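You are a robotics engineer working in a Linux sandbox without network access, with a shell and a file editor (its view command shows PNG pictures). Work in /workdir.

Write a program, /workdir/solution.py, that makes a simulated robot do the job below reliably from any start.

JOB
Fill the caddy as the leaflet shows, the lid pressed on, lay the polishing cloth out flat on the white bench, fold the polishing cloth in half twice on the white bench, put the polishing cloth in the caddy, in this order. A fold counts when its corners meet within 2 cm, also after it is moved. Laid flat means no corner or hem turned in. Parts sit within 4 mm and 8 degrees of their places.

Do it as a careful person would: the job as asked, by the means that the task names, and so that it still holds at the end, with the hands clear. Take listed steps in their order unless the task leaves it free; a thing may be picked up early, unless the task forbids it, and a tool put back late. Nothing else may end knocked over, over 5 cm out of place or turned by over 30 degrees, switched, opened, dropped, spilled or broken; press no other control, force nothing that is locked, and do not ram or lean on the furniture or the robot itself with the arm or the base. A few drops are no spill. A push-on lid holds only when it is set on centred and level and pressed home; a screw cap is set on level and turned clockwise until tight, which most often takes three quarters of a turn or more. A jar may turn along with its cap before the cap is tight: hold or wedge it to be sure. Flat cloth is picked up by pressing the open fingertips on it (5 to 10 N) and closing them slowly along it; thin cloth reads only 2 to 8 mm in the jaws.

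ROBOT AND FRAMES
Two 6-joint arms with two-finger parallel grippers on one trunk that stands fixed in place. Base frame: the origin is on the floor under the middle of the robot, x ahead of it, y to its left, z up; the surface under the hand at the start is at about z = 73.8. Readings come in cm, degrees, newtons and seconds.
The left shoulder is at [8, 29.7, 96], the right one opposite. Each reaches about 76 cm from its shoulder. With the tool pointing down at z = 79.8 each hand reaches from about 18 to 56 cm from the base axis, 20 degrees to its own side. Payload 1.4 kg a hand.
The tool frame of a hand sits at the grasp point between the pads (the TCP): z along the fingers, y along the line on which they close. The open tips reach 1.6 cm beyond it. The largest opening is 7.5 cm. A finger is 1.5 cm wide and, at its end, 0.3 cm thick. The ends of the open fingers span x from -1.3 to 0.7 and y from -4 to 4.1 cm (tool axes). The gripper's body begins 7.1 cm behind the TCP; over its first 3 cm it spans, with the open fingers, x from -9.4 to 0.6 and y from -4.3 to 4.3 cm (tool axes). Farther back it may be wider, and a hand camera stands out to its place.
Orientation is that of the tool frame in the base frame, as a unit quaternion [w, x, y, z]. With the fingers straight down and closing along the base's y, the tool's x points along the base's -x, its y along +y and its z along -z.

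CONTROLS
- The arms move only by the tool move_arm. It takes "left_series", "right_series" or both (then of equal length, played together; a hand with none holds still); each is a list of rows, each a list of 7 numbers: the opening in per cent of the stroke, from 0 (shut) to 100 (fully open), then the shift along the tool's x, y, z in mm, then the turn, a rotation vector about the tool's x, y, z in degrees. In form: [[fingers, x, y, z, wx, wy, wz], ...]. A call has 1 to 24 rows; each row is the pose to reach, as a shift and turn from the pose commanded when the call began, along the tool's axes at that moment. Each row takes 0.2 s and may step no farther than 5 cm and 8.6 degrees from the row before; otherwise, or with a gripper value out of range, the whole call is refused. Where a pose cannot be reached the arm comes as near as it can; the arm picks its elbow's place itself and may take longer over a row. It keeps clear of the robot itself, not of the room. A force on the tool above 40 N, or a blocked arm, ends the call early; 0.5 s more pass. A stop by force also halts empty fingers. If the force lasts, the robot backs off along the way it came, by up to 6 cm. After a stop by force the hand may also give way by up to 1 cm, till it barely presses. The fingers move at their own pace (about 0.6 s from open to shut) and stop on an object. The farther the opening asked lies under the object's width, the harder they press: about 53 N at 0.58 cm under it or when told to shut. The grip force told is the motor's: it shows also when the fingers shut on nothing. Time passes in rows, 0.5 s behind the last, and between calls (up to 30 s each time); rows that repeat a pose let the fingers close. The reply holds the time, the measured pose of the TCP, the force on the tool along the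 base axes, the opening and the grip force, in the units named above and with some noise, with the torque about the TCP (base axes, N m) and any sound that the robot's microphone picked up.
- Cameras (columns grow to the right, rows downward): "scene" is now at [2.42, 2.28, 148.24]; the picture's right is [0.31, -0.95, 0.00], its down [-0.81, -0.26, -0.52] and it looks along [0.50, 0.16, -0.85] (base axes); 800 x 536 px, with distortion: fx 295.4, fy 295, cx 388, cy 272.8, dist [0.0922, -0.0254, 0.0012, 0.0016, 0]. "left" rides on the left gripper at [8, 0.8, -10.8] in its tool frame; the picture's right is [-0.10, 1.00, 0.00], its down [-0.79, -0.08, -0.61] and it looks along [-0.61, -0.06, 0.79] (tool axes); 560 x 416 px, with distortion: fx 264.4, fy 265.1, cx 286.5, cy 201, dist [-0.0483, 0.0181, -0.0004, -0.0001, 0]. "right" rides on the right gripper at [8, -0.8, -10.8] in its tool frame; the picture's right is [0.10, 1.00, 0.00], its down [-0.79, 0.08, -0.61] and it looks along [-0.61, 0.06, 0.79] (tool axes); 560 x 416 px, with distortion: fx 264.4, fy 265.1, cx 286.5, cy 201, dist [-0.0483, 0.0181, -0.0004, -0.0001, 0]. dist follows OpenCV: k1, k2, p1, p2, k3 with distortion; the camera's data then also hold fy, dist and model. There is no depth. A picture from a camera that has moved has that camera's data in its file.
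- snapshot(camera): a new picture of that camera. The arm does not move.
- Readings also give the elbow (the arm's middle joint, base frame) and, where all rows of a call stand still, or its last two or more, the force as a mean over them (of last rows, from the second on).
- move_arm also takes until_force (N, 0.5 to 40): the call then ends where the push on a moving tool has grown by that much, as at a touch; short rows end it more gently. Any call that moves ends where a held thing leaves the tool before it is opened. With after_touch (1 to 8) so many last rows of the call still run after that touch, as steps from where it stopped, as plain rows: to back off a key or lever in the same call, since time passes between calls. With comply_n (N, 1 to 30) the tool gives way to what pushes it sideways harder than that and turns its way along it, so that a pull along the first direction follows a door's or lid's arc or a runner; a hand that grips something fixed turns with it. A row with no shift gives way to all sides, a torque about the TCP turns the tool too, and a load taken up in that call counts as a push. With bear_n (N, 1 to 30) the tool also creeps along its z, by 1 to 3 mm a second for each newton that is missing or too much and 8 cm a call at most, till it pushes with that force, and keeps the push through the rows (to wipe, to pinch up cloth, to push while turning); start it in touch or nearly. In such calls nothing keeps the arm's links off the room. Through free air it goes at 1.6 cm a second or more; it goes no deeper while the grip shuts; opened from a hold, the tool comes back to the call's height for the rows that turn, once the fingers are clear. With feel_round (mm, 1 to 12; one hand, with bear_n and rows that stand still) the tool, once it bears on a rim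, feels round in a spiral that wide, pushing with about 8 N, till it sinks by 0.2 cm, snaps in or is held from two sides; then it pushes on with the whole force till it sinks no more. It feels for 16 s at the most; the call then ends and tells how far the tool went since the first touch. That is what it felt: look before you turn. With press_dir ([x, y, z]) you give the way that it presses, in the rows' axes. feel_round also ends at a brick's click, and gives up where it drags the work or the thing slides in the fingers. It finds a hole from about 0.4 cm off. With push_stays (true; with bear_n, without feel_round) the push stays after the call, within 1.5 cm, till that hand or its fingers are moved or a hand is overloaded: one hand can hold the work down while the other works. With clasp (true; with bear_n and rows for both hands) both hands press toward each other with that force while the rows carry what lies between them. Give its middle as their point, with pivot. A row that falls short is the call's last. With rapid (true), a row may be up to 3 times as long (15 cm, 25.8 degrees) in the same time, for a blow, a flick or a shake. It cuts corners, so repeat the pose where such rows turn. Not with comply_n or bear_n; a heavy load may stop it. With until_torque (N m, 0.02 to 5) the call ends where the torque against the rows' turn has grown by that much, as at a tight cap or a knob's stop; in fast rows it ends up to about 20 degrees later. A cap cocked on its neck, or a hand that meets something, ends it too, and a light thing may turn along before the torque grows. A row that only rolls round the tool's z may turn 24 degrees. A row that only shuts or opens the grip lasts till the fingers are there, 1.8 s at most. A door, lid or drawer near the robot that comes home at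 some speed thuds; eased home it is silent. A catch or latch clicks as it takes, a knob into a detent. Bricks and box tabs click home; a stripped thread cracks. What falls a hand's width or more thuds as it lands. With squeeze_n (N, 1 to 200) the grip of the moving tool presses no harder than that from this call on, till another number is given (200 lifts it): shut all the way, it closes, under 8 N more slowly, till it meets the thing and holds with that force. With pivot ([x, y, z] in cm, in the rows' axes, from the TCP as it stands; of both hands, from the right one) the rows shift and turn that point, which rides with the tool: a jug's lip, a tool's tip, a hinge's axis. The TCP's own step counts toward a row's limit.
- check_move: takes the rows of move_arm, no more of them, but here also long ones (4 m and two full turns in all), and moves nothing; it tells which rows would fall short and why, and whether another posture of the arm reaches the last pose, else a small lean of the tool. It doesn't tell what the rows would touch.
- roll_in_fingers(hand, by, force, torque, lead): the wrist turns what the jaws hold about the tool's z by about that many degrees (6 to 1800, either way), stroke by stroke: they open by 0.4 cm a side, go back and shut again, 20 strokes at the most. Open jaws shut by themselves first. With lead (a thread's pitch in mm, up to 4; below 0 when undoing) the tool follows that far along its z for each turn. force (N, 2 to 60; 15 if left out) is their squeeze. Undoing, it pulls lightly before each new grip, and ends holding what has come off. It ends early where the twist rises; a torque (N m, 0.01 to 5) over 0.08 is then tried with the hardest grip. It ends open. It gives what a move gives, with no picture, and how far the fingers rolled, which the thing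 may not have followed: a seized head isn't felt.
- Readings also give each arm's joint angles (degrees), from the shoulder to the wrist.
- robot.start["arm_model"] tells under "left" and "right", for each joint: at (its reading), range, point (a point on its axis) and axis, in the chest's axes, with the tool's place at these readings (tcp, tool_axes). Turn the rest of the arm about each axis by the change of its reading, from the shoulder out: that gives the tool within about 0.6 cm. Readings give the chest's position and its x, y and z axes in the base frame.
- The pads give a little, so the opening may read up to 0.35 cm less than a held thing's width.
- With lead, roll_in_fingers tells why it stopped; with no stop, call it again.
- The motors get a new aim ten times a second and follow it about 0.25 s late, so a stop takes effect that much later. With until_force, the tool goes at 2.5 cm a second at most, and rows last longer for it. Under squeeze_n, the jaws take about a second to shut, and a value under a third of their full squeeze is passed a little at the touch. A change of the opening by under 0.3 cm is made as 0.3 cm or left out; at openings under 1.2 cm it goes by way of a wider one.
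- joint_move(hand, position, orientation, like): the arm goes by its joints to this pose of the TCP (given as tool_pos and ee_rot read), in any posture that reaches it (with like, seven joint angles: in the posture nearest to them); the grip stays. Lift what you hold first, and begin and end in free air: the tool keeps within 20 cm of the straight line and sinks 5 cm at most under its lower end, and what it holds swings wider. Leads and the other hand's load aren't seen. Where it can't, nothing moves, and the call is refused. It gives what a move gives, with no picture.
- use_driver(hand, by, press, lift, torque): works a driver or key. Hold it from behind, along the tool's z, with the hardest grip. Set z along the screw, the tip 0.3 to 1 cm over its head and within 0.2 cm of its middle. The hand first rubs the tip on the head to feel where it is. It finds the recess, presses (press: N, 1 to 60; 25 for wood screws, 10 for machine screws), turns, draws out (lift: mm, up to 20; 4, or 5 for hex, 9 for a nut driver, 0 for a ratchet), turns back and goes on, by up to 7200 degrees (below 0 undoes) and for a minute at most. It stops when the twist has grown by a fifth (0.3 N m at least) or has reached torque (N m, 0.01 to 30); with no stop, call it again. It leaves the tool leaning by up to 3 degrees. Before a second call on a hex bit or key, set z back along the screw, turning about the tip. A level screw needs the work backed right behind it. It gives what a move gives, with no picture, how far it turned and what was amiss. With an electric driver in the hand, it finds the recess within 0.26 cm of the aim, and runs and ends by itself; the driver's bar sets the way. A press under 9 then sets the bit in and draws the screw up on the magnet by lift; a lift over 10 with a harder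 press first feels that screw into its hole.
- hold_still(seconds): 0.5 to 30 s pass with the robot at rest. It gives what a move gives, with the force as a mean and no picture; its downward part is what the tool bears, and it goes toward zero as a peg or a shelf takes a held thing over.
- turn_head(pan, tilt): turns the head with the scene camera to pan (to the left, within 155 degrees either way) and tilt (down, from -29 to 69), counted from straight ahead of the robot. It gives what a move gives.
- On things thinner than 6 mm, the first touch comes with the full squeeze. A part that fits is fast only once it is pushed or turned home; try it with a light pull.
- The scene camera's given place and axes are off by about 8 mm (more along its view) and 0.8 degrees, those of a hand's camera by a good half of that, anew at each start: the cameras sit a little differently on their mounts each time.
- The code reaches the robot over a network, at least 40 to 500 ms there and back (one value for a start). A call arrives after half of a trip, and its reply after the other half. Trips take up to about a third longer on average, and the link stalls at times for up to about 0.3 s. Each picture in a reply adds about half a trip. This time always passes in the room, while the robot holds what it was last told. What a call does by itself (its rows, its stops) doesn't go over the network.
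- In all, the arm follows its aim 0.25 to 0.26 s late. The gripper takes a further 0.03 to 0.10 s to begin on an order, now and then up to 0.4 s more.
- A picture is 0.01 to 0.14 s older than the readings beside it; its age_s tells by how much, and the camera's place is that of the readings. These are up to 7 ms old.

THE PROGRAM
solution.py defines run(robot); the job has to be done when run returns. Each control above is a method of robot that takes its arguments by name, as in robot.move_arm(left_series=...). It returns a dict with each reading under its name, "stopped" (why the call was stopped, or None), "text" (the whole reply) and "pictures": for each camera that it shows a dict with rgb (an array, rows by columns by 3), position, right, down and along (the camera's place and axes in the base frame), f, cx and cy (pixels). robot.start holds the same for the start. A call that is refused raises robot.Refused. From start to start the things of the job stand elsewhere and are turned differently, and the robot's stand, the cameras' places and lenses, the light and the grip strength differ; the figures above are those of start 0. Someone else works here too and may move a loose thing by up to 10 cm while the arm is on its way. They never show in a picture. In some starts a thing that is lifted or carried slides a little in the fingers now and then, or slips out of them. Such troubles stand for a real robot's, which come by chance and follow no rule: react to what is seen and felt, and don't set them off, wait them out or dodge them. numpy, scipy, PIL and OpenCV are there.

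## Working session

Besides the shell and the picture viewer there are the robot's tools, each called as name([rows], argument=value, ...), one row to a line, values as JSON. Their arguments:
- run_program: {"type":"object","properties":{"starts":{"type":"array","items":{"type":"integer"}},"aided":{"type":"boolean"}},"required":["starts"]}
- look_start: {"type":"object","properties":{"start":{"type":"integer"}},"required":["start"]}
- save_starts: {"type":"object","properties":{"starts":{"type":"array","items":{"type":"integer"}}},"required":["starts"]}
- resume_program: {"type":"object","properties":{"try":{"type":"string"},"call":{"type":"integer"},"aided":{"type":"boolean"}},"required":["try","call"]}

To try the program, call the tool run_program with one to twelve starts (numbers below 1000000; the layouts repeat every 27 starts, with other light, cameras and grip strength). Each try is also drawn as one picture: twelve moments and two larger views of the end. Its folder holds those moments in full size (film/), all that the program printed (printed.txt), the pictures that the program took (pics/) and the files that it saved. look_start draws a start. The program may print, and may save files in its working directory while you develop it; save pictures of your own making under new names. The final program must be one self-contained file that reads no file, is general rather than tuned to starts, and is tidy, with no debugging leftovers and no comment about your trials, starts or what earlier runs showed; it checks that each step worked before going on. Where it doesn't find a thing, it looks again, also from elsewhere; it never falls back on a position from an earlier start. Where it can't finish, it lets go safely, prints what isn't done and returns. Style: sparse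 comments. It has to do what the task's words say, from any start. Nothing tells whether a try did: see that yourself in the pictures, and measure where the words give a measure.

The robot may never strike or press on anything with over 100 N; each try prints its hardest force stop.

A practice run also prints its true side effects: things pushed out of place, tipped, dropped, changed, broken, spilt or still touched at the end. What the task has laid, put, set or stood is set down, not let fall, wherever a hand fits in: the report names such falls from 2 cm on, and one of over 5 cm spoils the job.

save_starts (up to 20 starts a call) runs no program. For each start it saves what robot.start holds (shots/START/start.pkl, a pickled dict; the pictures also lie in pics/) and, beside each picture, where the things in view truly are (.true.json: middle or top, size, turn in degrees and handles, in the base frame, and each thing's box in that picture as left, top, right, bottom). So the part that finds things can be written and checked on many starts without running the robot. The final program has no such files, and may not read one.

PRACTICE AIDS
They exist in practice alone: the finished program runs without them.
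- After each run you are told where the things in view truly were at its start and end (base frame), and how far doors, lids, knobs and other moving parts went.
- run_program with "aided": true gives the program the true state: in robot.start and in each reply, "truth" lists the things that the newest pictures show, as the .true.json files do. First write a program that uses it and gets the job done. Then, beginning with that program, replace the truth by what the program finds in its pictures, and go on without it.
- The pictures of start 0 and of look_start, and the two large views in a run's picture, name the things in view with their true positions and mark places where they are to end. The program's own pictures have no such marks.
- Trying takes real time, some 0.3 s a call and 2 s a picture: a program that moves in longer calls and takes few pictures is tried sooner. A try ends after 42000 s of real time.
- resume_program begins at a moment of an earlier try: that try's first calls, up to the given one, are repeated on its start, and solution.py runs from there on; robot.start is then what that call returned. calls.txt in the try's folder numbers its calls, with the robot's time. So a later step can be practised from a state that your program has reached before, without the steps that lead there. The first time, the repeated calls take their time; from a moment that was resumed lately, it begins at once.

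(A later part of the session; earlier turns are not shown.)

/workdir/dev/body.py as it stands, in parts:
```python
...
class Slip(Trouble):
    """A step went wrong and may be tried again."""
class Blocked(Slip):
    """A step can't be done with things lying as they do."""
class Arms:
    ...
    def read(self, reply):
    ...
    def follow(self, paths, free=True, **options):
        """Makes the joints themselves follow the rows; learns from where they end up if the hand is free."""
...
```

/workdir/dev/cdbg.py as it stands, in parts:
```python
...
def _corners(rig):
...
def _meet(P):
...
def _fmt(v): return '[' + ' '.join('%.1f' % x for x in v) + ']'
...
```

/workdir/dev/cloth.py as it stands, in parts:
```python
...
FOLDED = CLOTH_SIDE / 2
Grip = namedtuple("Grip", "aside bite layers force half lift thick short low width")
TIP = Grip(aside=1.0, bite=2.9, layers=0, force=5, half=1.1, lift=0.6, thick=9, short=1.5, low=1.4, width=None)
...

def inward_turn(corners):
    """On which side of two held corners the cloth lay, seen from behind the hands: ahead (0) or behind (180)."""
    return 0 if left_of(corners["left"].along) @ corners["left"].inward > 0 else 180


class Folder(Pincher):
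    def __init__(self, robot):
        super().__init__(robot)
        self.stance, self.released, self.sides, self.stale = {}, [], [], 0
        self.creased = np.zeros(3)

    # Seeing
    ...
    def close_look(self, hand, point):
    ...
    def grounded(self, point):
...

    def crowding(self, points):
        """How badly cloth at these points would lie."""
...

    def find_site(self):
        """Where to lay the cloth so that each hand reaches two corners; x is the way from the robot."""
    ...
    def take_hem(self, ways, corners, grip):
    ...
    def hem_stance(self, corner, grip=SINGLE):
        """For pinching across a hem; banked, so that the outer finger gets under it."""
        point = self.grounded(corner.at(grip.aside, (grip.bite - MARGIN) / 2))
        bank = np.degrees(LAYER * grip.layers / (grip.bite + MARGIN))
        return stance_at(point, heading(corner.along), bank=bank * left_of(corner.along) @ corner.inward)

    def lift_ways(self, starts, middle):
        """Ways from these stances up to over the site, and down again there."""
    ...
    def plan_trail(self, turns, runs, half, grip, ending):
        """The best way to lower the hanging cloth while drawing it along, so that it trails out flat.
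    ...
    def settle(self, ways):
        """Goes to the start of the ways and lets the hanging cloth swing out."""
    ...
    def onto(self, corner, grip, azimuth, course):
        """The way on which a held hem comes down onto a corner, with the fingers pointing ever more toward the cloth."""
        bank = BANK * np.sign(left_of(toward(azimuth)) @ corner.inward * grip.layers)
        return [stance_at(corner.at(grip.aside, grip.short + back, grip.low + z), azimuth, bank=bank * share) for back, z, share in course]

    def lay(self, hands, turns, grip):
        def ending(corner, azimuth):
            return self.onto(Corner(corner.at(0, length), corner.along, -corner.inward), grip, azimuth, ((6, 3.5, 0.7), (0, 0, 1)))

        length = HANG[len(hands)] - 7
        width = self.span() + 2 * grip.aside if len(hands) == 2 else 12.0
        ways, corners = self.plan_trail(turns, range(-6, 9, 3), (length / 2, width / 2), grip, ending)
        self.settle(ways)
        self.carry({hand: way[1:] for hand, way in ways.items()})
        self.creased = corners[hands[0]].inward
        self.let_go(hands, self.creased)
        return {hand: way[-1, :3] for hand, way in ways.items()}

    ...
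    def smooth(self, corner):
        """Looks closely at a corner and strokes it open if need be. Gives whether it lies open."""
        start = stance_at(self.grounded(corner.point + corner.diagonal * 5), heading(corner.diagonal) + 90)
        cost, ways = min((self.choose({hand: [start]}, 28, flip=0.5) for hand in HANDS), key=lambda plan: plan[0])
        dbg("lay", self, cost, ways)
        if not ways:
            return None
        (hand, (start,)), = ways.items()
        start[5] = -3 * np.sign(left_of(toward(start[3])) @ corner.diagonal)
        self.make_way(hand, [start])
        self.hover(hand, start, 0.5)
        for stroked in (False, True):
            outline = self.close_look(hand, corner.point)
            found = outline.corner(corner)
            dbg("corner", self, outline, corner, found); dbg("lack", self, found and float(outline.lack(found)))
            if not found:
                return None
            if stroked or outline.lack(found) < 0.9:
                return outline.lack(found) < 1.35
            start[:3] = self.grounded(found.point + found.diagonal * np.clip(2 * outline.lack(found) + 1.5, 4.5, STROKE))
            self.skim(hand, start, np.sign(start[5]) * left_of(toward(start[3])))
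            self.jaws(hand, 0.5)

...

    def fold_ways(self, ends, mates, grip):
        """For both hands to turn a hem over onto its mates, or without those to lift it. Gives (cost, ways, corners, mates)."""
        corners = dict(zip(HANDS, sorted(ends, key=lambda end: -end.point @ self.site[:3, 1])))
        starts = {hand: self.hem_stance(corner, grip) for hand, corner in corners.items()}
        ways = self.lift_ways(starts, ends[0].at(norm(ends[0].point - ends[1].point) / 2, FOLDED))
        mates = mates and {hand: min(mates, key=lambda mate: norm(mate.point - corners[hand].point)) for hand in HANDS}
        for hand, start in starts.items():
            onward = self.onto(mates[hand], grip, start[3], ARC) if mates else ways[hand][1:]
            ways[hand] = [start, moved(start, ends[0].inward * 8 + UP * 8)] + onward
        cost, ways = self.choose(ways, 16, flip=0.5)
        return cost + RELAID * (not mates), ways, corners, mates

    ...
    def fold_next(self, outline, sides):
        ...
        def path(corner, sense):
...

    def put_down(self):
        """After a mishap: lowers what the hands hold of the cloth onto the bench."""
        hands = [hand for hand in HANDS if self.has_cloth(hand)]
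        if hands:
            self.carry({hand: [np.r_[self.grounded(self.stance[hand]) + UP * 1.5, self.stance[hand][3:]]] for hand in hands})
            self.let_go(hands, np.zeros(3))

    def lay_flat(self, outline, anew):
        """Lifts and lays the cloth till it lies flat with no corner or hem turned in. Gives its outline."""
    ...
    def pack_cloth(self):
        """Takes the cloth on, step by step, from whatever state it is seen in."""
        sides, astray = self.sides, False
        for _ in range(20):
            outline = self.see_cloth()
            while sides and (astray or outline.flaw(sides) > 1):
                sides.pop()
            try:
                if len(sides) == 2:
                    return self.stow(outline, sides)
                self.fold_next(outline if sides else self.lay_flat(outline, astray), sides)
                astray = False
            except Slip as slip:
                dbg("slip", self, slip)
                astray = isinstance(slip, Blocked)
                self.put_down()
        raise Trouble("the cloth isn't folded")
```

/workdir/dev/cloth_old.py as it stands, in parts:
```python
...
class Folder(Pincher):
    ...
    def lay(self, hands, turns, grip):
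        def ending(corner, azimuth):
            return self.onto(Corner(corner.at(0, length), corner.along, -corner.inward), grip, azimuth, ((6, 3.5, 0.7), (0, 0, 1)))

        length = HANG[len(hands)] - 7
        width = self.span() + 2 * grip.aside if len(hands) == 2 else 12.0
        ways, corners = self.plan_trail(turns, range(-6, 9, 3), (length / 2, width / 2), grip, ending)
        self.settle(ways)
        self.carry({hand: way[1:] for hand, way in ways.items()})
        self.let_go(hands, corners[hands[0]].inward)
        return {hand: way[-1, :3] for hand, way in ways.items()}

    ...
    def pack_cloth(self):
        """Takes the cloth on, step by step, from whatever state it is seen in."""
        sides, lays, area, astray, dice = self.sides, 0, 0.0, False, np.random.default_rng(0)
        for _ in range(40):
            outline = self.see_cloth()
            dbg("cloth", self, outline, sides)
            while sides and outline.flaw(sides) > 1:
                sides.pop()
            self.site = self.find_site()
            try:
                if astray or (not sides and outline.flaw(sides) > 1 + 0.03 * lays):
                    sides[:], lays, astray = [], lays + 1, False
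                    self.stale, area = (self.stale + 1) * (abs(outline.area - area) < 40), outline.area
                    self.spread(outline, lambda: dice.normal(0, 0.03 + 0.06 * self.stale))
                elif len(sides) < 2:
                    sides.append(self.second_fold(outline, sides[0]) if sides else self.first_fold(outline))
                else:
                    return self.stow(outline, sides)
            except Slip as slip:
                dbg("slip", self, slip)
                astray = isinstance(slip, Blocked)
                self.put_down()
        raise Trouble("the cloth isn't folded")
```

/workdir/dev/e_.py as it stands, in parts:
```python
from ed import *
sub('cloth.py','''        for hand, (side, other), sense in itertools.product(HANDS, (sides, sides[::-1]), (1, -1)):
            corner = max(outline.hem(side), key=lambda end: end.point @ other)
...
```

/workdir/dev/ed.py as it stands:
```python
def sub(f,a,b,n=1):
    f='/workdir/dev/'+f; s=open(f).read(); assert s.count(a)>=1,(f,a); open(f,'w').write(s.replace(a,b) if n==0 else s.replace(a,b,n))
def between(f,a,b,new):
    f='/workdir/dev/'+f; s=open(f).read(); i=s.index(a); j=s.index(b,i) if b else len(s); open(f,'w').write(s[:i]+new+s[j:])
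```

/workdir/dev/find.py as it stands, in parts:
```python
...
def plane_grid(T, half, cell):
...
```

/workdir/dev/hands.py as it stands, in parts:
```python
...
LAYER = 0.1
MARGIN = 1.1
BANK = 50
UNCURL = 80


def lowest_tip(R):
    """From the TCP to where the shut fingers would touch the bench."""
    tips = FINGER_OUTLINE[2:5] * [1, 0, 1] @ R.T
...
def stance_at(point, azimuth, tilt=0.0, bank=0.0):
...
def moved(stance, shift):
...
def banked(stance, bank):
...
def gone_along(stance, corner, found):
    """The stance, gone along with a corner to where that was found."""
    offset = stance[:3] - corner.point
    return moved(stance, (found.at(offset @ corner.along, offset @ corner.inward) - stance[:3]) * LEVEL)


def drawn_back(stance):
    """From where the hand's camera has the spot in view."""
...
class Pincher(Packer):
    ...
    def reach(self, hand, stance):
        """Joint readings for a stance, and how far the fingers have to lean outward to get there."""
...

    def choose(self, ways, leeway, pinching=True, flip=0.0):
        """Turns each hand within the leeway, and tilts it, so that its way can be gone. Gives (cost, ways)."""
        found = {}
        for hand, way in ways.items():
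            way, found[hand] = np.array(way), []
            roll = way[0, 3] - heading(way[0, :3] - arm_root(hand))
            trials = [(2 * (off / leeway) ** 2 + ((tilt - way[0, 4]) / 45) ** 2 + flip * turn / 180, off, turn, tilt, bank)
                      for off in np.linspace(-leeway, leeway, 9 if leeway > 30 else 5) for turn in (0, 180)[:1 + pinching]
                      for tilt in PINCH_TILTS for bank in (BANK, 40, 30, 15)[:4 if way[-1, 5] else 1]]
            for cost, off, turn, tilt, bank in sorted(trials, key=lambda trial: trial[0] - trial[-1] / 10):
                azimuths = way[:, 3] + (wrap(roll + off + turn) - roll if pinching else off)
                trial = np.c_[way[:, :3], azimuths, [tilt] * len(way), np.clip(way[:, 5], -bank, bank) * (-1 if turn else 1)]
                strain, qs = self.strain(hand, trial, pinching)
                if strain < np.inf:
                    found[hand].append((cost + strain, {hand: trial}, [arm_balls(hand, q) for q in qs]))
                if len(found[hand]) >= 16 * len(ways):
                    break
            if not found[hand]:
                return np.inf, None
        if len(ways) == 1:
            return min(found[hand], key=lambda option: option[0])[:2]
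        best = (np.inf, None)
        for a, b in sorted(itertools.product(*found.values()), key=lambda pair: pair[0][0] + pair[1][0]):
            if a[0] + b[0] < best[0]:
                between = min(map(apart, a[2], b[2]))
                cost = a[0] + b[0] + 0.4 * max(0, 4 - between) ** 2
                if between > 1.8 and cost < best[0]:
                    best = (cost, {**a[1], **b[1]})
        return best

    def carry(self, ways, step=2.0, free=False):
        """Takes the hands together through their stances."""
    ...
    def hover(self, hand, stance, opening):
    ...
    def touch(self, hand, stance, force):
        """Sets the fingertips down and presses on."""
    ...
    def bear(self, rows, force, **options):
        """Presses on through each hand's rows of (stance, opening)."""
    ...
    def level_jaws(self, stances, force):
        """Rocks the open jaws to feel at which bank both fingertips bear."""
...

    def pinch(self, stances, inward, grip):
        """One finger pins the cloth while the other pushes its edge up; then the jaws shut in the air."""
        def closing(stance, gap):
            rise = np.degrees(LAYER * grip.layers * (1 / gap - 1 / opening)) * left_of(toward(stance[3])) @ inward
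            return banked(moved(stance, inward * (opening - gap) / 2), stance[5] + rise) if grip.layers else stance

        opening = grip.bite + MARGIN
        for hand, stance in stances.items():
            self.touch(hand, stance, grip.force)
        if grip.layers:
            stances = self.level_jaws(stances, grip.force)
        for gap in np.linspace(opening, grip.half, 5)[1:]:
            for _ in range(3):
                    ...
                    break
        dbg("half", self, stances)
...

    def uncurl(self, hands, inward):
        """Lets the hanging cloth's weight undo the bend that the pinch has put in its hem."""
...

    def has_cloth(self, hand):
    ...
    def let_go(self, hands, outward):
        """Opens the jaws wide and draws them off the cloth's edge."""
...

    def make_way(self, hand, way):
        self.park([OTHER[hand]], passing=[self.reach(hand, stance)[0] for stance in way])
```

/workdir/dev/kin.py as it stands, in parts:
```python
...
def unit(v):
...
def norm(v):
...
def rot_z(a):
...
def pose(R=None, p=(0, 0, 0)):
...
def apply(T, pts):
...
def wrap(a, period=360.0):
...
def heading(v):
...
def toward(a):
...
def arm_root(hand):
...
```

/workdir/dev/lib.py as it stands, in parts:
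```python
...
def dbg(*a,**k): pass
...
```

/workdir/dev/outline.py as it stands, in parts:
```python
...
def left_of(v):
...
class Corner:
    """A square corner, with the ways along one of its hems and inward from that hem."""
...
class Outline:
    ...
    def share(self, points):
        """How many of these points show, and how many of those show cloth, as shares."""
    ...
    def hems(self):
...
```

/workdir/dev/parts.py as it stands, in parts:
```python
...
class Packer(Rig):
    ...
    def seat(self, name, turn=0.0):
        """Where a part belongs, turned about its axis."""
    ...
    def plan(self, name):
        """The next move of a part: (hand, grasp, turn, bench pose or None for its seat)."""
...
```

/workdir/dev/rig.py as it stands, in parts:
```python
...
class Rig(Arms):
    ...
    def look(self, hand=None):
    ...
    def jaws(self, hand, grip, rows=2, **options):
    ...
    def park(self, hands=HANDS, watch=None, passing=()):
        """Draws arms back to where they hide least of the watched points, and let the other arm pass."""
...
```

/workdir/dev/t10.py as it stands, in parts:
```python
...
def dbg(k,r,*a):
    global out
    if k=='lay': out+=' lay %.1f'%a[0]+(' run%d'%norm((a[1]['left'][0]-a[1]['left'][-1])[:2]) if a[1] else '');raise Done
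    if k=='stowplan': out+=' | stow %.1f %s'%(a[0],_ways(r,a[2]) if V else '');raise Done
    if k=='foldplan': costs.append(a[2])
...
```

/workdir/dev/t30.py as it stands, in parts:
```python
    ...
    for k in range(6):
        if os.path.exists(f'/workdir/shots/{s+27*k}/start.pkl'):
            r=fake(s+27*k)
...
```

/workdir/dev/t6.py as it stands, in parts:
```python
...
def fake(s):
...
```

View /workdir/v/a.png

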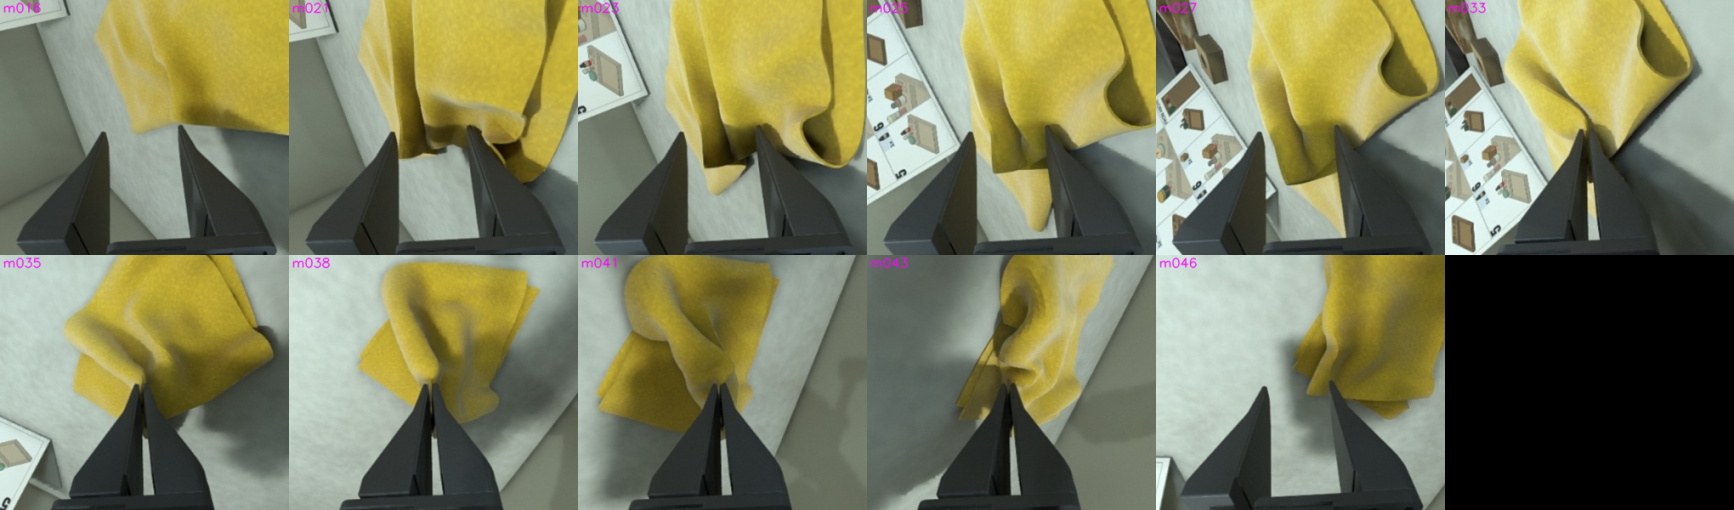

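```bash
cd /workdir/dev && cp cloth.py cloth_c.py && cp hands.py hands_c.py && python - <<'EOF'
from ed import *
sub('hands.py','''    offset = stance[:3] - corner.point
    return moved(stance, (found.at(offset @ corner.along, offset @ corner.inward) - stance[:3]) * LEVEL)
''','''    offset = stance[:3] - corner.point
    point = found.at(offset @ corner.along, offset @ corner.inward)
    return np.r_[point[:2], stance[2], stance[3] + wrap(heading(found.inward) - heading(corner.inward)), stance[4:]]
''')
sub('hands.py','''                trial = np.c_[way[:, :3], azimuths, [tilt] * len(way), np.clip(way[:, 5], -bank, bank) * (-1 if turn else 1)]
''','''                banks = np.r_[way[0, 5], np.clip(way[1:, 5], -bank, bank)] * (-1 if turn else 1)
                trial = np.c_[way[:, :3], azimuths, [tilt] * len(way), banks]
''')
sub('hands.py','''            way, found[hand] = np.array(way), []
''','''            way, found[hand] = np.array(way), []
            if norm((way[:, :3] - arm_root(hand)) * LEVEL).max() > FARTHEST:
                return np.inf, None
''')
sub('hands.py','UNCURL = 80\n','UNCURL = 80\nSCOOP = 57\nMOUTH = 4.5\nFARTHEST = 80\n')
between('hands.py','    def pinch(self','        for gap in np.linspace(opening','''    def pinch(self, stances, inward, grip):
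        """The outer finger pushes the cloth's edge up, while the inner one pins any layers; then the jaws shut in the air."""
        def closing(stance, gap):
            rise = np.degrees(LAYER * grip.layers * (1 / gap - 1 / opening)) * left_of(toward(stance[3])) @ inward
            return banked(moved(stance, inward * (opening - gap) / 2), stance[5] + rise) if grip.layers > 1 else stance

        opening = grip.bite + MARGIN
        for hand, stance in stances.items():
            self.touch(hand, stance, grip.force)
        if grip.layers > 1:
            stances = self.level_jaws(stances, grip.force)
''')
sub('hands.py','    def uncurl(self','''    def scoop(self, hand, stance, inward):
        """Slides the lower finger under a rounded crease and shuts the jaws on its faces."""
        def opened(gap, down):
            slope = np.radians(abs(stance[5]))
            return moved(stance, (inward * np.cos(slope) + UP * np.sin(slope)) * gap / 2 - (UP + inward) * down)

        outside = moved(opened(MOUTH, 0.9), -inward * 3.5)
        self.touch(hand, outside, 3)
        self.bear({hand: [(between, MOUTH) for between in np.linspace(outside, opened(MOUTH, 0.9), 10)]}, 2)
        for gap, down in ((3, 0.8), (2, 0.6), (1, 0.3), (0, 0)):
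            self.follow({hand: [(self.reach(hand, opened(gap, down))[0], gap)] * 2}, False, squeeze_n=8)
        self.jaws(hand, 0.0)
        self.stance[hand] = stance

    def uncurl(self''')
between('cloth.py','Grip = namedtuple','\n\ndef inward_turn','''Grip = namedtuple("Grip", "aside short low layers width bite force half lift thick", defaults=[None] * 6)
TIP = Grip(aside=1.0, short=1.5, low=1.4, layers=0, bite=2.9, force=5, half=1.1, lift=0.6, thick=9)
SINGLE = Grip(aside=3.3, short=1.0, low=1.9, layers=1, bite=3.0, force=6.5, half=1.4, lift=0.5, thick=0.55)
DOUBLE = Grip(aside=6.2, short=1.6, low=2.2, layers=2, width=FOLDED, bite=3.3, force=7, half=1.7, lift=0.7, thick=0.7)
CREASE = Grip(aside=FOLDED / 2, short=1.8, low=2.8, layers=4, width=FOLDED)
RELAID = 8.0
ARC = ((16, 8, 0), (10.5, 7.7, 0), (5.5, 5, 0.6), (1.8, 1.7, 1), (0, 0, 1))


def towed(corner, aside, goals, length):
    """Where a held edge's corner passes as the cloth is drawn to these points and swings in behind."""
    corners = []
    for goal in goals:
        start = corner.at(aside, 0)
        for point in np.linspace(start, goal, 3 * int(norm(goal - start) / 6 + 1) + 1)[1:]:
            R = rot_z(heading(corner.at(aside, 0.7 * length) - point) - heading(corner.inward))
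            corner = Corner(point - R @ corner.along * aside, R @ corner.along, R @ corner.inward)
            corners.append(corner)
    return corners[2::3]
''')
sub('cloth.py','''        self.creased = np.zeros(3)
''','')
sub('cloth.py','''        self.creased = corners[hands[0]].inward
        self.let_go(hands, self.creased)
''','''        self.let_go(hands, corners[hands[0]].inward)
''')
sub('cloth.py','''        bank = np.degrees(LAYER * grip.layers / (grip.bite + MARGIN))
''','''        bank = np.degrees(LAYER * grip.layers / (grip.bite + MARGIN)) if grip.layers > 1 else 4
''')
sub('cloth.py','''        bank = BANK * np.sign(left_of(toward(azimuth)) @ corner.inward * grip.layers)
''','''        azimuth += wrap(heading(corner.inward) + 90 - azimuth, 180)
        bank = BANK * np.sign(left_of(toward(azimuth)) @ corner.inward * grip.layers)
''')
between('cloth.py','    def fold_ways(self','    def put_down(self','''    def first_ways(self, ends, mates):
        """For both hands to turn a hem over onto its mates, or without those to lift it. Gives (cost, ways, corners, mates)."""
        corners = dict(zip(HANDS, sorted(ends, key=lambda end: -end.point @ self.site[:3, 1])))
        starts = {hand: self.hem_stance(corner) for hand, corner in corners.items()}
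        ways = self.lift_ways(starts, ends[0].at(FOLDED, FOLDED))
        mates = mates and {hand: min(mates, key=lambda mate: norm(mate.point - corners[hand].point)) for hand in HANDS}
        for hand, start in starts.items():
            onward = self.onto(mates[hand], SINGLE, start[3], ARC) if mates else ways[hand][1:]
            ways[hand] = [start, moved(start, ends[0].inward * 8 + UP * 8)] + onward
        cost, ways = self.choose(ways, 16, flip=0.5)
        return cost + RELAID * (not mates), ways, corners, mates

    def plan_first(self, hems):
        best = (np.inf,)
        for ends, mates in zip(hems, hems[2:] + hems[:2]):
            ahead = ends[0].inward @ self.site[:3, 0]
            for onto in (mates, None):
                if abs(ahead) > 0.55 and (onto or (best[0] > RELAID and ahead > 0)):
                    best = min(best, self.first_ways(ends, onto), key=lambda plan: plan[0])
        return best

    def plan_second(self, hems, side):
        """For one hand to tow an end of the doubled cloth to where it can turn it over onto the other end."""
        trials = []
        for hem, other in zip(hems, hems[2:] + hems[:2]):
            corner, mate = (max(ends, key=lambda end: end.point @ side) for ends in (hem, other))
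            start = self.hem_stance(corner, DOUBLE)
            tows = [(0, 0), *itertools.product((7, 14, 21), (0, 35, -35, 70, -70))]
            for far, swing in tows if abs(corner.inward @ side) < 0.7 else []:
                passed = towed(corner, DOUBLE.aside, [corner.at(DOUBLE.aside, 0) - rot_z(swing) @ corner.inward * far], CLOTH_SIDE)
                end, R = passed[-1], rot_z(heading(passed[-1].inward) - heading(corner.inward))
                onto = Corner(end.point + R @ (mate.point - corner.point), R @ mate.along, R @ mate.inward)
                way = [start, moved(start, corner.inward * 8 + UP * 8)]
                for between in passed if far else []:
                    way += self.onto(between, DOUBLE, start[3], [(1, 2, 0.5), (6, 6, 0.2)][:1 + (between is end)])
                way += self.onto(onto, DOUBLE, start[3], ARC)
                cost = self.crowding(np.array([end.at(a, b) for a in range(0, 16, 3) for b in range(6, 31, 3)])) + far / 20 + (swing / 60) ** 2
                trials += [(cost + min(self.strain(hand, self.nearest_roll(hand, way), True)[0], 30), cost, hand, way, corner, onto)
                           for hand in HANDS]
        best = (np.inf,)
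        for count, (_, cost, hand, way, corner, onto) in enumerate(sorted(trials, key=lambda trial: trial[0])[:20]):
            if cost + count < best[0]:
                strain, ways = self.choose({hand: way}, 12, flip=0.5)
                best = min(best, (cost + strain, ways, {hand: corner}, {hand: onto}), key=lambda plan: plan[0])
        return best

    def take_layers(self, ways, corners, grip):
        """Lifts a hem and sees that no layer stays behind."""
        starts = self.take_hem(ways, corners, grip)
        for hand, way in ways.items():
            corners[hand] = Corner(corners[hand].point + (starts[hand] - way[0])[:3], corners[hand].along, corners[hand].inward)
            way[:, :3] += (starts[hand] - way[0])[:3]
        self.carry({hand: way[1:2] for hand, way in ways.items()}, 1.5, free=True)
        dbg("down", self, corners)
        for hand, corner in corners.items():
            behind = np.array([corner.at(a, b) for a in range(9) for b in (0.5, 1.5, 2.5)])
            if not self.has_cloth(hand) or (grip.width and self.close_look(hand, corner.point).share(behind)[1] > 0.2):
                self.carry({hand: [moved(start, UP * 1.5)] for hand, start in starts.items()}, 1.5)
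                self.let_go(list(ways), -corner.inward)
                raise Slip("a layer of the cloth stayed behind")

    def close_fold(self, ways, mates, grip):
        """Lays the held hem on the corners that it is to meet, as the hands see them."""
        span = len(ways) == 2 and self.span()
        for stage in (slice(1, -3), slice(-3, -2), slice(-2, None)):
            for hand, way in ways.items() if stage.start < 0 else []:
                outline = self.close_look(hand, mates[hand].point)
                found = outline.corner(mates[hand], grip.width) or mates[hand]
                dbg("corner", self, outline, mates[hand], found)
                way[:] = [gone_along(stance, mates[hand], found) for stance in way]
                way[:, :3] += (found.at(grip.aside, grip.short) - way[-1, :3]) * LEVEL
                mates[hand] = found
            parts = {hand: way[stage].copy() for hand, way in ways.items()}
            if span:
                between = parts["left"][:, :3] - parts["right"][:, :3]
                for hand, part in parts.items():
                    part[:, :3] += SIDE[hand] * (unit(between) * span - between) / 2
            self.carry(parts, 1.2 if stage.start < 0 else 1.5, free=True)
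        self.carry({hand: [self.stance[hand]] for hand in ways}, free=True)
        dbg("down", self, mates)
        self.let_go(list(ways), -next(iter(mates.values())).inward)
        dbg("down", self, None)

    def fold(self, outline, sides):
        """Turns a hem over onto its mates. If they are out of reach, lifts the cloth, trails half of it out and comes back."""
        def ending(corner, azimuth):
            return self.onto(corner, grip, azimuth, ((19, 8, 0),) + ARC)

        grip = DOUBLE if sides else SINGLE
        cost, *plan = self.plan_second(outline.hems(), sides[0]) if sides else self.plan_first(outline.hems())
        dbg("lay", self, cost, plan and plan[0])
        if np.isinf(cost):
            raise Blocked("the cloth lies badly for folding")
        ways, corners, mates = plan
        self.make_way(ways)
        self.take_layers(ways, corners, grip)
        if not mates:
            self.carry({hand: way[2:4] for hand, way in ways.items()})
            self.uncurl(HANDS, self.site[:3, 0])
            half = (8, self.span() / 2 + grip.aside)
            ways, mates = self.plan_trail([inward_turn(corners)], range(-9, 12, 3), half, grip, ending)
            self.settle(ways)
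        self.close_fold(ways, mates, grip)
        sides.append(-next(iter(mates.values())).inward)

    # Stowing

    def in_tray(self, corner):
        """Where a corner of the crease ends when the cloth is towed in over the nearer side of the tray."""
        caddy = self.world.place("caddy")
        middle = apply(caddy, TRAY_MIDDLE)
        inward = caddy[:3, 0] * np.sign((corner.point - middle) @ caddy[:3, 0])
        along = left_of(inward) * np.sign(left_of(corner.inward) @ corner.along)
        return Corner(middle - (along + inward) * FOLDED / 2, along, inward)

    def stow_ways(self, corner):
        """For towing the folded cloth by its crease; if it hung free, its layers would part. Gives (cost, ways)."""
        place, azimuth = self.in_tray(corner), heading(corner.along)
        goals = [place.at(CREASE.aside, back) for back in (24, 0)]
        swing = wrap(heading(corner.at(CREASE.aside, FOLDED) - goals[0]) - heading(corner.inward))
        if abs(swing) > 45 or corner.inward @ place.inward < 0.3:
            return np.inf, None
        way = [stance_at(self.grounded(corner.at(CREASE.aside, 2.9)) + UP * 1.2, azimuth, bank=SCOOP * left_of(corner.along) @ corner.inward)]
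        for between in [corner] + towed(corner, CREASE.aside, goals, FOLDED / 2)[:-1]:
            way += self.onto(between, CREASE, azimuth, [(0, 2.4, 1)])
        way += self.onto(place, CREASE, azimuth, [(2, 1.7, 1), (0, 0, 0.9)])
        cost, ways = min((self.choose({hand: way}, 12, flip=0.5) for hand in HANDS), key=lambda plan: plan[0])
        return cost + (swing / 30) ** 2, ways

    def plan_shove(self, outline, side):
        """How to push and turn the folded cloth to where it can be towed from. Gives (cost, hand, way, turn)."""
        corner, trials = outline.hem(-side)[0], []
        start, place = self.grounded(outline.quad().mean(0)), self.in_tray(corner)
        square = plane_grid(pose(), [FOLDED / 2] * 2, FOLDED / 4).reshape(-1, 3)
        for spot, hand, extra in itertools.product(plane_grid(pose(p=start), (12, 12), 4).reshape(-1, 3), HANDS, (0, 20, -20)):
            turn = wrap(heading(spot - place.at(CREASE.aside, 24)) + extra - heading(corner.inward))
            ahead = heading((start + spot) / 2 - arm_root(hand))
            way = np.linspace(stance_at(start, ahead - turn / 2), stance_at(spot, ahead + turn / 2), 5)
            if not any(self.reach(hand, stance)[1] for stance in way[[0, -1]]):
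                along, inward = np.array([corner.along, corner.inward]) @ rot_z(turn).T
                crease = Corner(spot - (along + inward) * FOLDED / 2, along, inward)
                cost = self.crowding(spot + 1.2 * square) + norm(spot - start) / 15 + 3 * (1 - inward @ place.inward)
                tight = self.crowding(spot + square - inward * 8)
                trials.append((cost + min(tight, 3) + abs(extra) / 50, cost, hand, way, turn, crease))
        best = (np.inf,)
        for count, (_, cost, hand, way, turn, crease) in enumerate(sorted(trials, key=lambda trial: trial[0])[:40]):
            if cost + count / 2 < best[0] and self.strain(hand, way, True)[0] < 3:
                best = min(best, (cost + self.stow_ways(crease)[0], hand, way, turn), key=lambda plan: plan[0])
        return best

    def shove(self, hand, way):
        self.make_way({hand: way})
        self.hover(hand, way[0], STROKE)
        self.touch(hand, way[0], 4)
        self.bear({hand: [(stance, STROKE) for stance in np.linspace(way[0], way[-1], 36)]}, 4)
        self.stance[hand] = way[-1]
        self.carry({hand: [drawn_back(way[-1])]})

    def stow(self, outline, sides):
        """Tows the folded cloth over the rim into the tray, or turns it for that. Gives whether it is in."""
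        corner = outline.hem(-sides[1])[0]
        cost, ways = self.stow_ways(corner)
        dbg("lay", self, cost, ways)
        if cost > 8:
            better, *shove = self.plan_shove(outline, sides[1])
            dbg("lay", self, better, shove and {shove[0]: shove[1]})
            if better + 4 < cost:
                self.shove(*shove[:2])
                sides[:] = [rot_z(shove[2]) @ side for side in sides]
                return False
        if not ways:
            raise Blocked("the folded cloth can't be brought to the caddy")
        (hand, way), = ways.items()
        place = self.in_tray(corner)
        self.make_way(ways)
        self.hover(hand, moved(way[0], UP - corner.inward * 3), MOUTH)
        found = self.close_look(hand, corner.point).corner(corner, FOLDED)
        if not found:
            raise Slip("the cloth wasn't where it had been seen")
        way[:2] = [gone_along(stance, corner, found) for stance in way[:2]]
        self.scoop(hand, way[0], found.inward)
        for part in (way[1:2], way[2:-6], way[-6:-4], way[-4:]):
            self.carry({hand: [gone_along(stance, place, self.in_tray(corner)) for stance in part]}, 1.2, free=True)
            if not self.has_cloth(hand):
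                raise Slip("the folded cloth isn't held")
            self.close_look(hand, place.point)
            dbg("tow", self, hand)
        self.let_go([hand], -place.inward)
        dbg("tow", self, hand)
        return True

''')
sub('cloth.py','self.make_way(hand, [start])','self.make_way(ways)')
sub('cloth.py','''                if len(sides) == 2:
                    return self.stow(outline, sides)
                self.fold_next(outline if sides else self.lay_flat(outline, astray), sides)
''','''                if len(sides) < 2:
                    self.fold(outline if sides else self.lay_flat(outline, astray), sides)
                elif self.stow(outline, sides):
                    return
''')
between('hands.py','    def make_way(self','zzzz','') if 0 else None
s=open('hands.py').read()
s=s[:s.index('    def make_way(self')]+'''    def make_way(self, ways):
        for hand, way in ways.items() if len(ways) == 1 else []:
            self.park([OTHER[hand]], passing=[self.reach(hand, stance)[0] for stance in way])
'''
s=s.replace('''    def choose(self, ways''','''    def nearest_roll(self, hand, way):
        """The way, with the hand turned half round if that eases the wrist."""
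        way = np.array(way)
        roll = np.mean([stance[3] - heading(stance[:3] - arm_root(hand)) for stance in way[[0, -1]]])
        turns = round(roll / 180)
        return (way - [0, 0, 0, 180 * turns, 0, 0]) * [1, 1, 1, 1, 1, (-1) ** turns]

    def choose(self, ways''')
open('hands.py','w').write(s)
EOF
cat >> cdbg.py <<'EOF'
def dbg_tow(rig, hand):
    v = rig.look(hand) if rig.grip[hand] else _D.view; cv2.imwrite('p%03d.jpg' % _D.calls, v.rgb[:, :, ::-1]); P = _corners(rig)
    if P is not None: say('  TOW', rig.gap(hand), _fmt(apply(inv(rig.world.place('caddy')), P.mean(0)) - TRAY_MIDDLE), _meet(P))
EOF
cat > t31.py <<'EOF'
from t6 import *
import lib
exec(open('cdbg.py').read())
class Sq(Outline):
    def __init__(s,T,half): s.q=apply(T,np.array([[-1,-1,0],[1,-1,0],[1,1,0],[-1,1,0]])*[*half,0])
    def quad(s): return s.q
def lay(s):
    for k in range(6):
        if os.path.exists(f'/workdir/shots/{s+27*k}/start.pkl'):
            r=fake(s+27*k)
            if 'caddy' in r.world.on: break
    r.__class__=Folder;r.heap=r.heap[:0]
    for n in PARTS: r.world.put(n,r.seat(n),on='caddy')
    r.site=r.find_site();return r
def W(r,w): return ' '.join('%s n%d %s>%s t%d b%d l%d'%(h[0],len(x),x[0,:2].astype(int),x[-1,:2].astype(int),x[0,4],abs(x[-1,5]),r.reach(h,x[-1])[1]) for h,x in w.items())
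for s in map(int,sys.argv[1:]):
    r=lay(s);t=time.time();S=r.site;out='%d'%s
    o=Sq(S@pose(p=[-1,0,0]),[7.425,14.85]);p=r.plan_second(o.hems(),-S[:3,0]);out+=' F2 %.1f'%p[0]
    if len(p)>1:
        out+=' '+W(r,p[1])+' %.0fs'%(time.time()-t);m=list(p[3].values())[0]
        o=Sq(pose(rot_z(heading(m.inward)),m.at(7.4,7.4)),[7.425]*2)
        c,w=r.stow_ways(o.hem(m.inward)[0])
        if c>8:
            b=r.plan_shove(o,-m.inward);out+=' | shove %.1f'%b[0]
            if len(b)>1:
                out+=' %s %d'%(b[1][0],b[3]);u=rot_z(b[3])@m.inward;o=Sq(pose(rot_z(heading(u)),b[2][-1,:3]),[7.425]*2);c,w=r.stow_ways(o.hem(u)[0])
        out+=' | stow %.1f '%c+(W(r,w) if w else '')
    print(out,'%.0fs'%(time.time()-t),flush=True)
EOF
grep -n '"stand"' shapes.py; (timeout 560 python t31.py 8 0 1 2 3 4 5 6 7 9 10 11 12 13 > o1.txt 2>&1 & timeout 560 python t31.py 14 15 16 17 18 19 20 21 22 23 24 25 26 > o2.txt 2>&1; wait); cat o1.txt o2.txt
```

```text
8 F2 0.0 l n7 [41 -3]>[44 23] t0 b50 l0 1s | stow 0.4 r n13 [44 12]>[ 47 -41] t12 b45 l0 1s
0 F2 0.0 l n7 [42 44]>[37 17] t0 b50 l0 0s | shove 0.5 l -156 | stow 0.3 r n11 [36 18]>[ 43 -18] t0 b45 l0 1s
1 F2 0.0 l n7 [44  2]>[41 29] t0 b50 l0 1s | stow 1.2 r n14 [43 19]>[ 60 -31] t0 b40 l22 1s
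2 F2 0.5 r n10 [ 52 -22]>[ 35 -12] t-12 b50 l0 1s | shove 0.4 r -67 | stow 0.3 r n11 [ 40 -18]>[ 28 -59] t12 b45 l0 1s
3 F2 0.0 l n7 [40 -5]>[43 21] t0 b50 l0 1s | stow 0.3 r n12 [43 11]>[ 34 -35] t0 b45 l0 2s
4 F2 1.1 l n11 [42 20]>[41  6] t12 b50 l0 0s | shove 0.3 l -164 | stow 0.3 r n12 [44  7]>[ 38 -38] t0 b45 l0 2s
5 F2 0.0 l n7 [39 -5]>[43 20] t0 b50 l0 1s | stow 0.4 r n13 [43 10]>[ 44 -39] t0 b45 l0 2s
6 F2 1.0 l n10 [43 17]>[39 -3] t24 b50 l2 0s | shove 0.3 l -166 | stow 0.3 r n11 [41 -2]>[ 36 -44] t0 b45 l0 1s
7 F2 0.1 l n7 [41  8]>[46 34] t12 b50 l0 1s | stow 0.5 r n13 [45 24]>[ 48 -28] t0 b45 l0 1s
9 F2 1.6 l n11 [47 14]>[45  0] t12 b50 l4 1s | shove 0.5 l -153 | stow 0.4 r n13 [49  0]>[ 45 -49] t0 b45 l10 1s
10 F2 0.9 l n10 [45 17]>[39 -2] t12 b50 l12 0s | shove 0.4 l -175 | stow 0.3 r n12 [41 -1]>[ 30 -47] t0 b45 l0 1s
11 F2 1.2 l n11 [45 17]>[42  2] t0 b50 l13 0s | shove 0.3 l -167 | stow 0.3 r n12 [45  3]>[ 36 -43] t0 b45 l0 2s
12 F2 0.0 l n7 [46  2]>[42 29] t0 b50 l0 0s | stow 0.3 r n12 [45 19]>[ 50 -29] t0 b45 l0 1s
13 F2 0.0 l n7 [41 37]>[36 11] t0 b50 l3 0s | shove 0.5 l -159 | stow 0.3 r n11 [35 12]>[ 44 -26] t0 b45 l0 2s
14 F2 1.1 l n11 [44 21]>[43  7] t12 b50 l0 0s | shove 0.4 l -157 | stow 0.3 r n13 [47  8]>[ 45 -41] t12 b45 l0 1s
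15 F2 0.0 l n7 [39 -3]>[43 23] t0 b50 l0 0s | stow 0.3 r n13 [43 12]>[ 37 -37] t0 b45 l0 2s
16 F2 0.0 l n7 [37  9]>[40 36] t0 b50 l0 1s | stow 1.1 r n14 [40 26]>[ 58 -25] t12 b45 l6 2s
17 F2 0.3 l n7 [53 -2]>[56 24] t24 b50 l0 0s | stow 0.3 r n12 [56 13]>[ 58 -33] t12 b45 l10 0s
18 F2 2.4 r n10 [ 34 -15]>[ 51 -28] t24 b50 l17 0s | shove 0.6 r 93 | stow 0.5 r n11 [ 44 -26]>[ 21 -59] t0 b45 l0 1s
19 F2 1.1 l n11 [40 16]>[39  2] t12 b50 l1 0s | shove 0.4 l -163 | stow 0.3 r n12 [42  2]>[ 41 -44] t12 b45 l0 1s
20 F2 1.1 l n11 [43 22]>[43  8] t12 b50 l0 0s | shove 0.5 l -150 | stow 0.3 r n12 [47  9]>[ 49 -34] t0 b45 l0 2s
21 F2 0.0 l n7 [40  0]>[43 27] t0 b50 l0 0s | stow 0.7 r n13 [43 16]>[ 52 -35] t0 b45 l7 1s
22 F2 1.4 l n11 [42 16]>[40  1] t0 b50 l16 1s | shove 0.4 l -173 | stow 0.3 r n12 [42  2]>[ 33 -44] t0 b45 l0 3s
23 F2 0.1 l n7 [31  5]>[42 30] t0 b50 l7 0s | stow 0.4 r n14 [39 20]>[ 37 -38] t0 b45 l0 2s
24 F2 0.1 l n7 [37  5]>[45 30] t12 b50 l0 0s | stow 0.6 r n13 [43 20]>[ 46 -31] t0 b45 l0 1s
25 F2 0.0 l n7 [46 45]>[39 19] t0 b50 l0 0s | shove 0.6 l -144 | stow 0.3 r n11 [39 20]>[ 53 -17] t12 b45 l4 2s
26 F2 0.7 r n10 [ 46 -43]>[ 34 -26] t0 b50 l0 0s | shove inf | stow inf  36s
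```

```bash
cd /workdir/dev && wc -l kin.py view.py shapes.py body.py world.py find.py rig.py parts.py outline.py hands.py cloth.py job.py && cat c7.py opt.py job.py build.py
```

```text
   161 kin.py
    64 view.py
   256 shapes.py
   181 body.py
   182 world.py
   175 find.py
   254 rig.py
   482 parts.py
   179 outline.py
   245 hands.py
   568 cloth.py
    26 job.py
  2773 total

def run(robot):
    rig = restore(Folder, robot); sides = rig.sides
    for _ in range(6):
        outline = rig.see_cloth()
        if sides and outline.flaw(sides) > 2.5: break
        try:
            if len(sides) == 2:
                rig.stow(outline, sides); break
            rig.fold_next(outline, sides)
        except Slip as slip:
            dbg("slip", rig, slip); rig.put_down()
    rig.park(); dbg("end", rig)
MAXN = 7; DOWN = 1; LIMIT = 1500

MAXN = 20; DOWN = 1; LIMIT = 7000


# ---------------------------------------------------------------- the job

def run(robot):
    rig = Folder(robot)
    undone = list(PARTS) + ["cloth"]
    try:
        rig.find_room()
        for hand in HANDS:
            rig.calibrate(hand)
        for name in PARTS:
            rig.fit(name)
            dbg("stage", rig, name)
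            undone.remove(name)
        rig.pack_cloth()
        undone.remove("cloth")
    except (Trouble, robot.Refused) as trouble:
        print(f"Stopped, as {trouble}. Not packed: {', '.join(undone)}.")
        with contextlib.suppress(Trouble, robot.Refused):
            for hand in HANDS:
                rig.unload(hand)
            rig.put_down()
    if "bench" in rig.world.slot:
        rig.park()
    dbg("end", rig)
import sys,re,os
mods=['kin','view','shapes','body','world','find','rig','parts']+[m for m in ('outline','hands','cloth') if os.path.exists(f'/workdir/dev/{m}.py')]
final=sys.argv[1]=='final'
src=''.join(open(f'/workdir/dev/{m}.py').read() for m in mods+(['job'] if final else sys.argv[1:]+['cdbg','debug']))
if final: src=re.sub(r'(?m)^ *dbg\(.*\n','',src)
compile(src,'solution.py','exec')
open('/workdir/solution.py','w').write(src);print(src.count('\n'),'lines')
```

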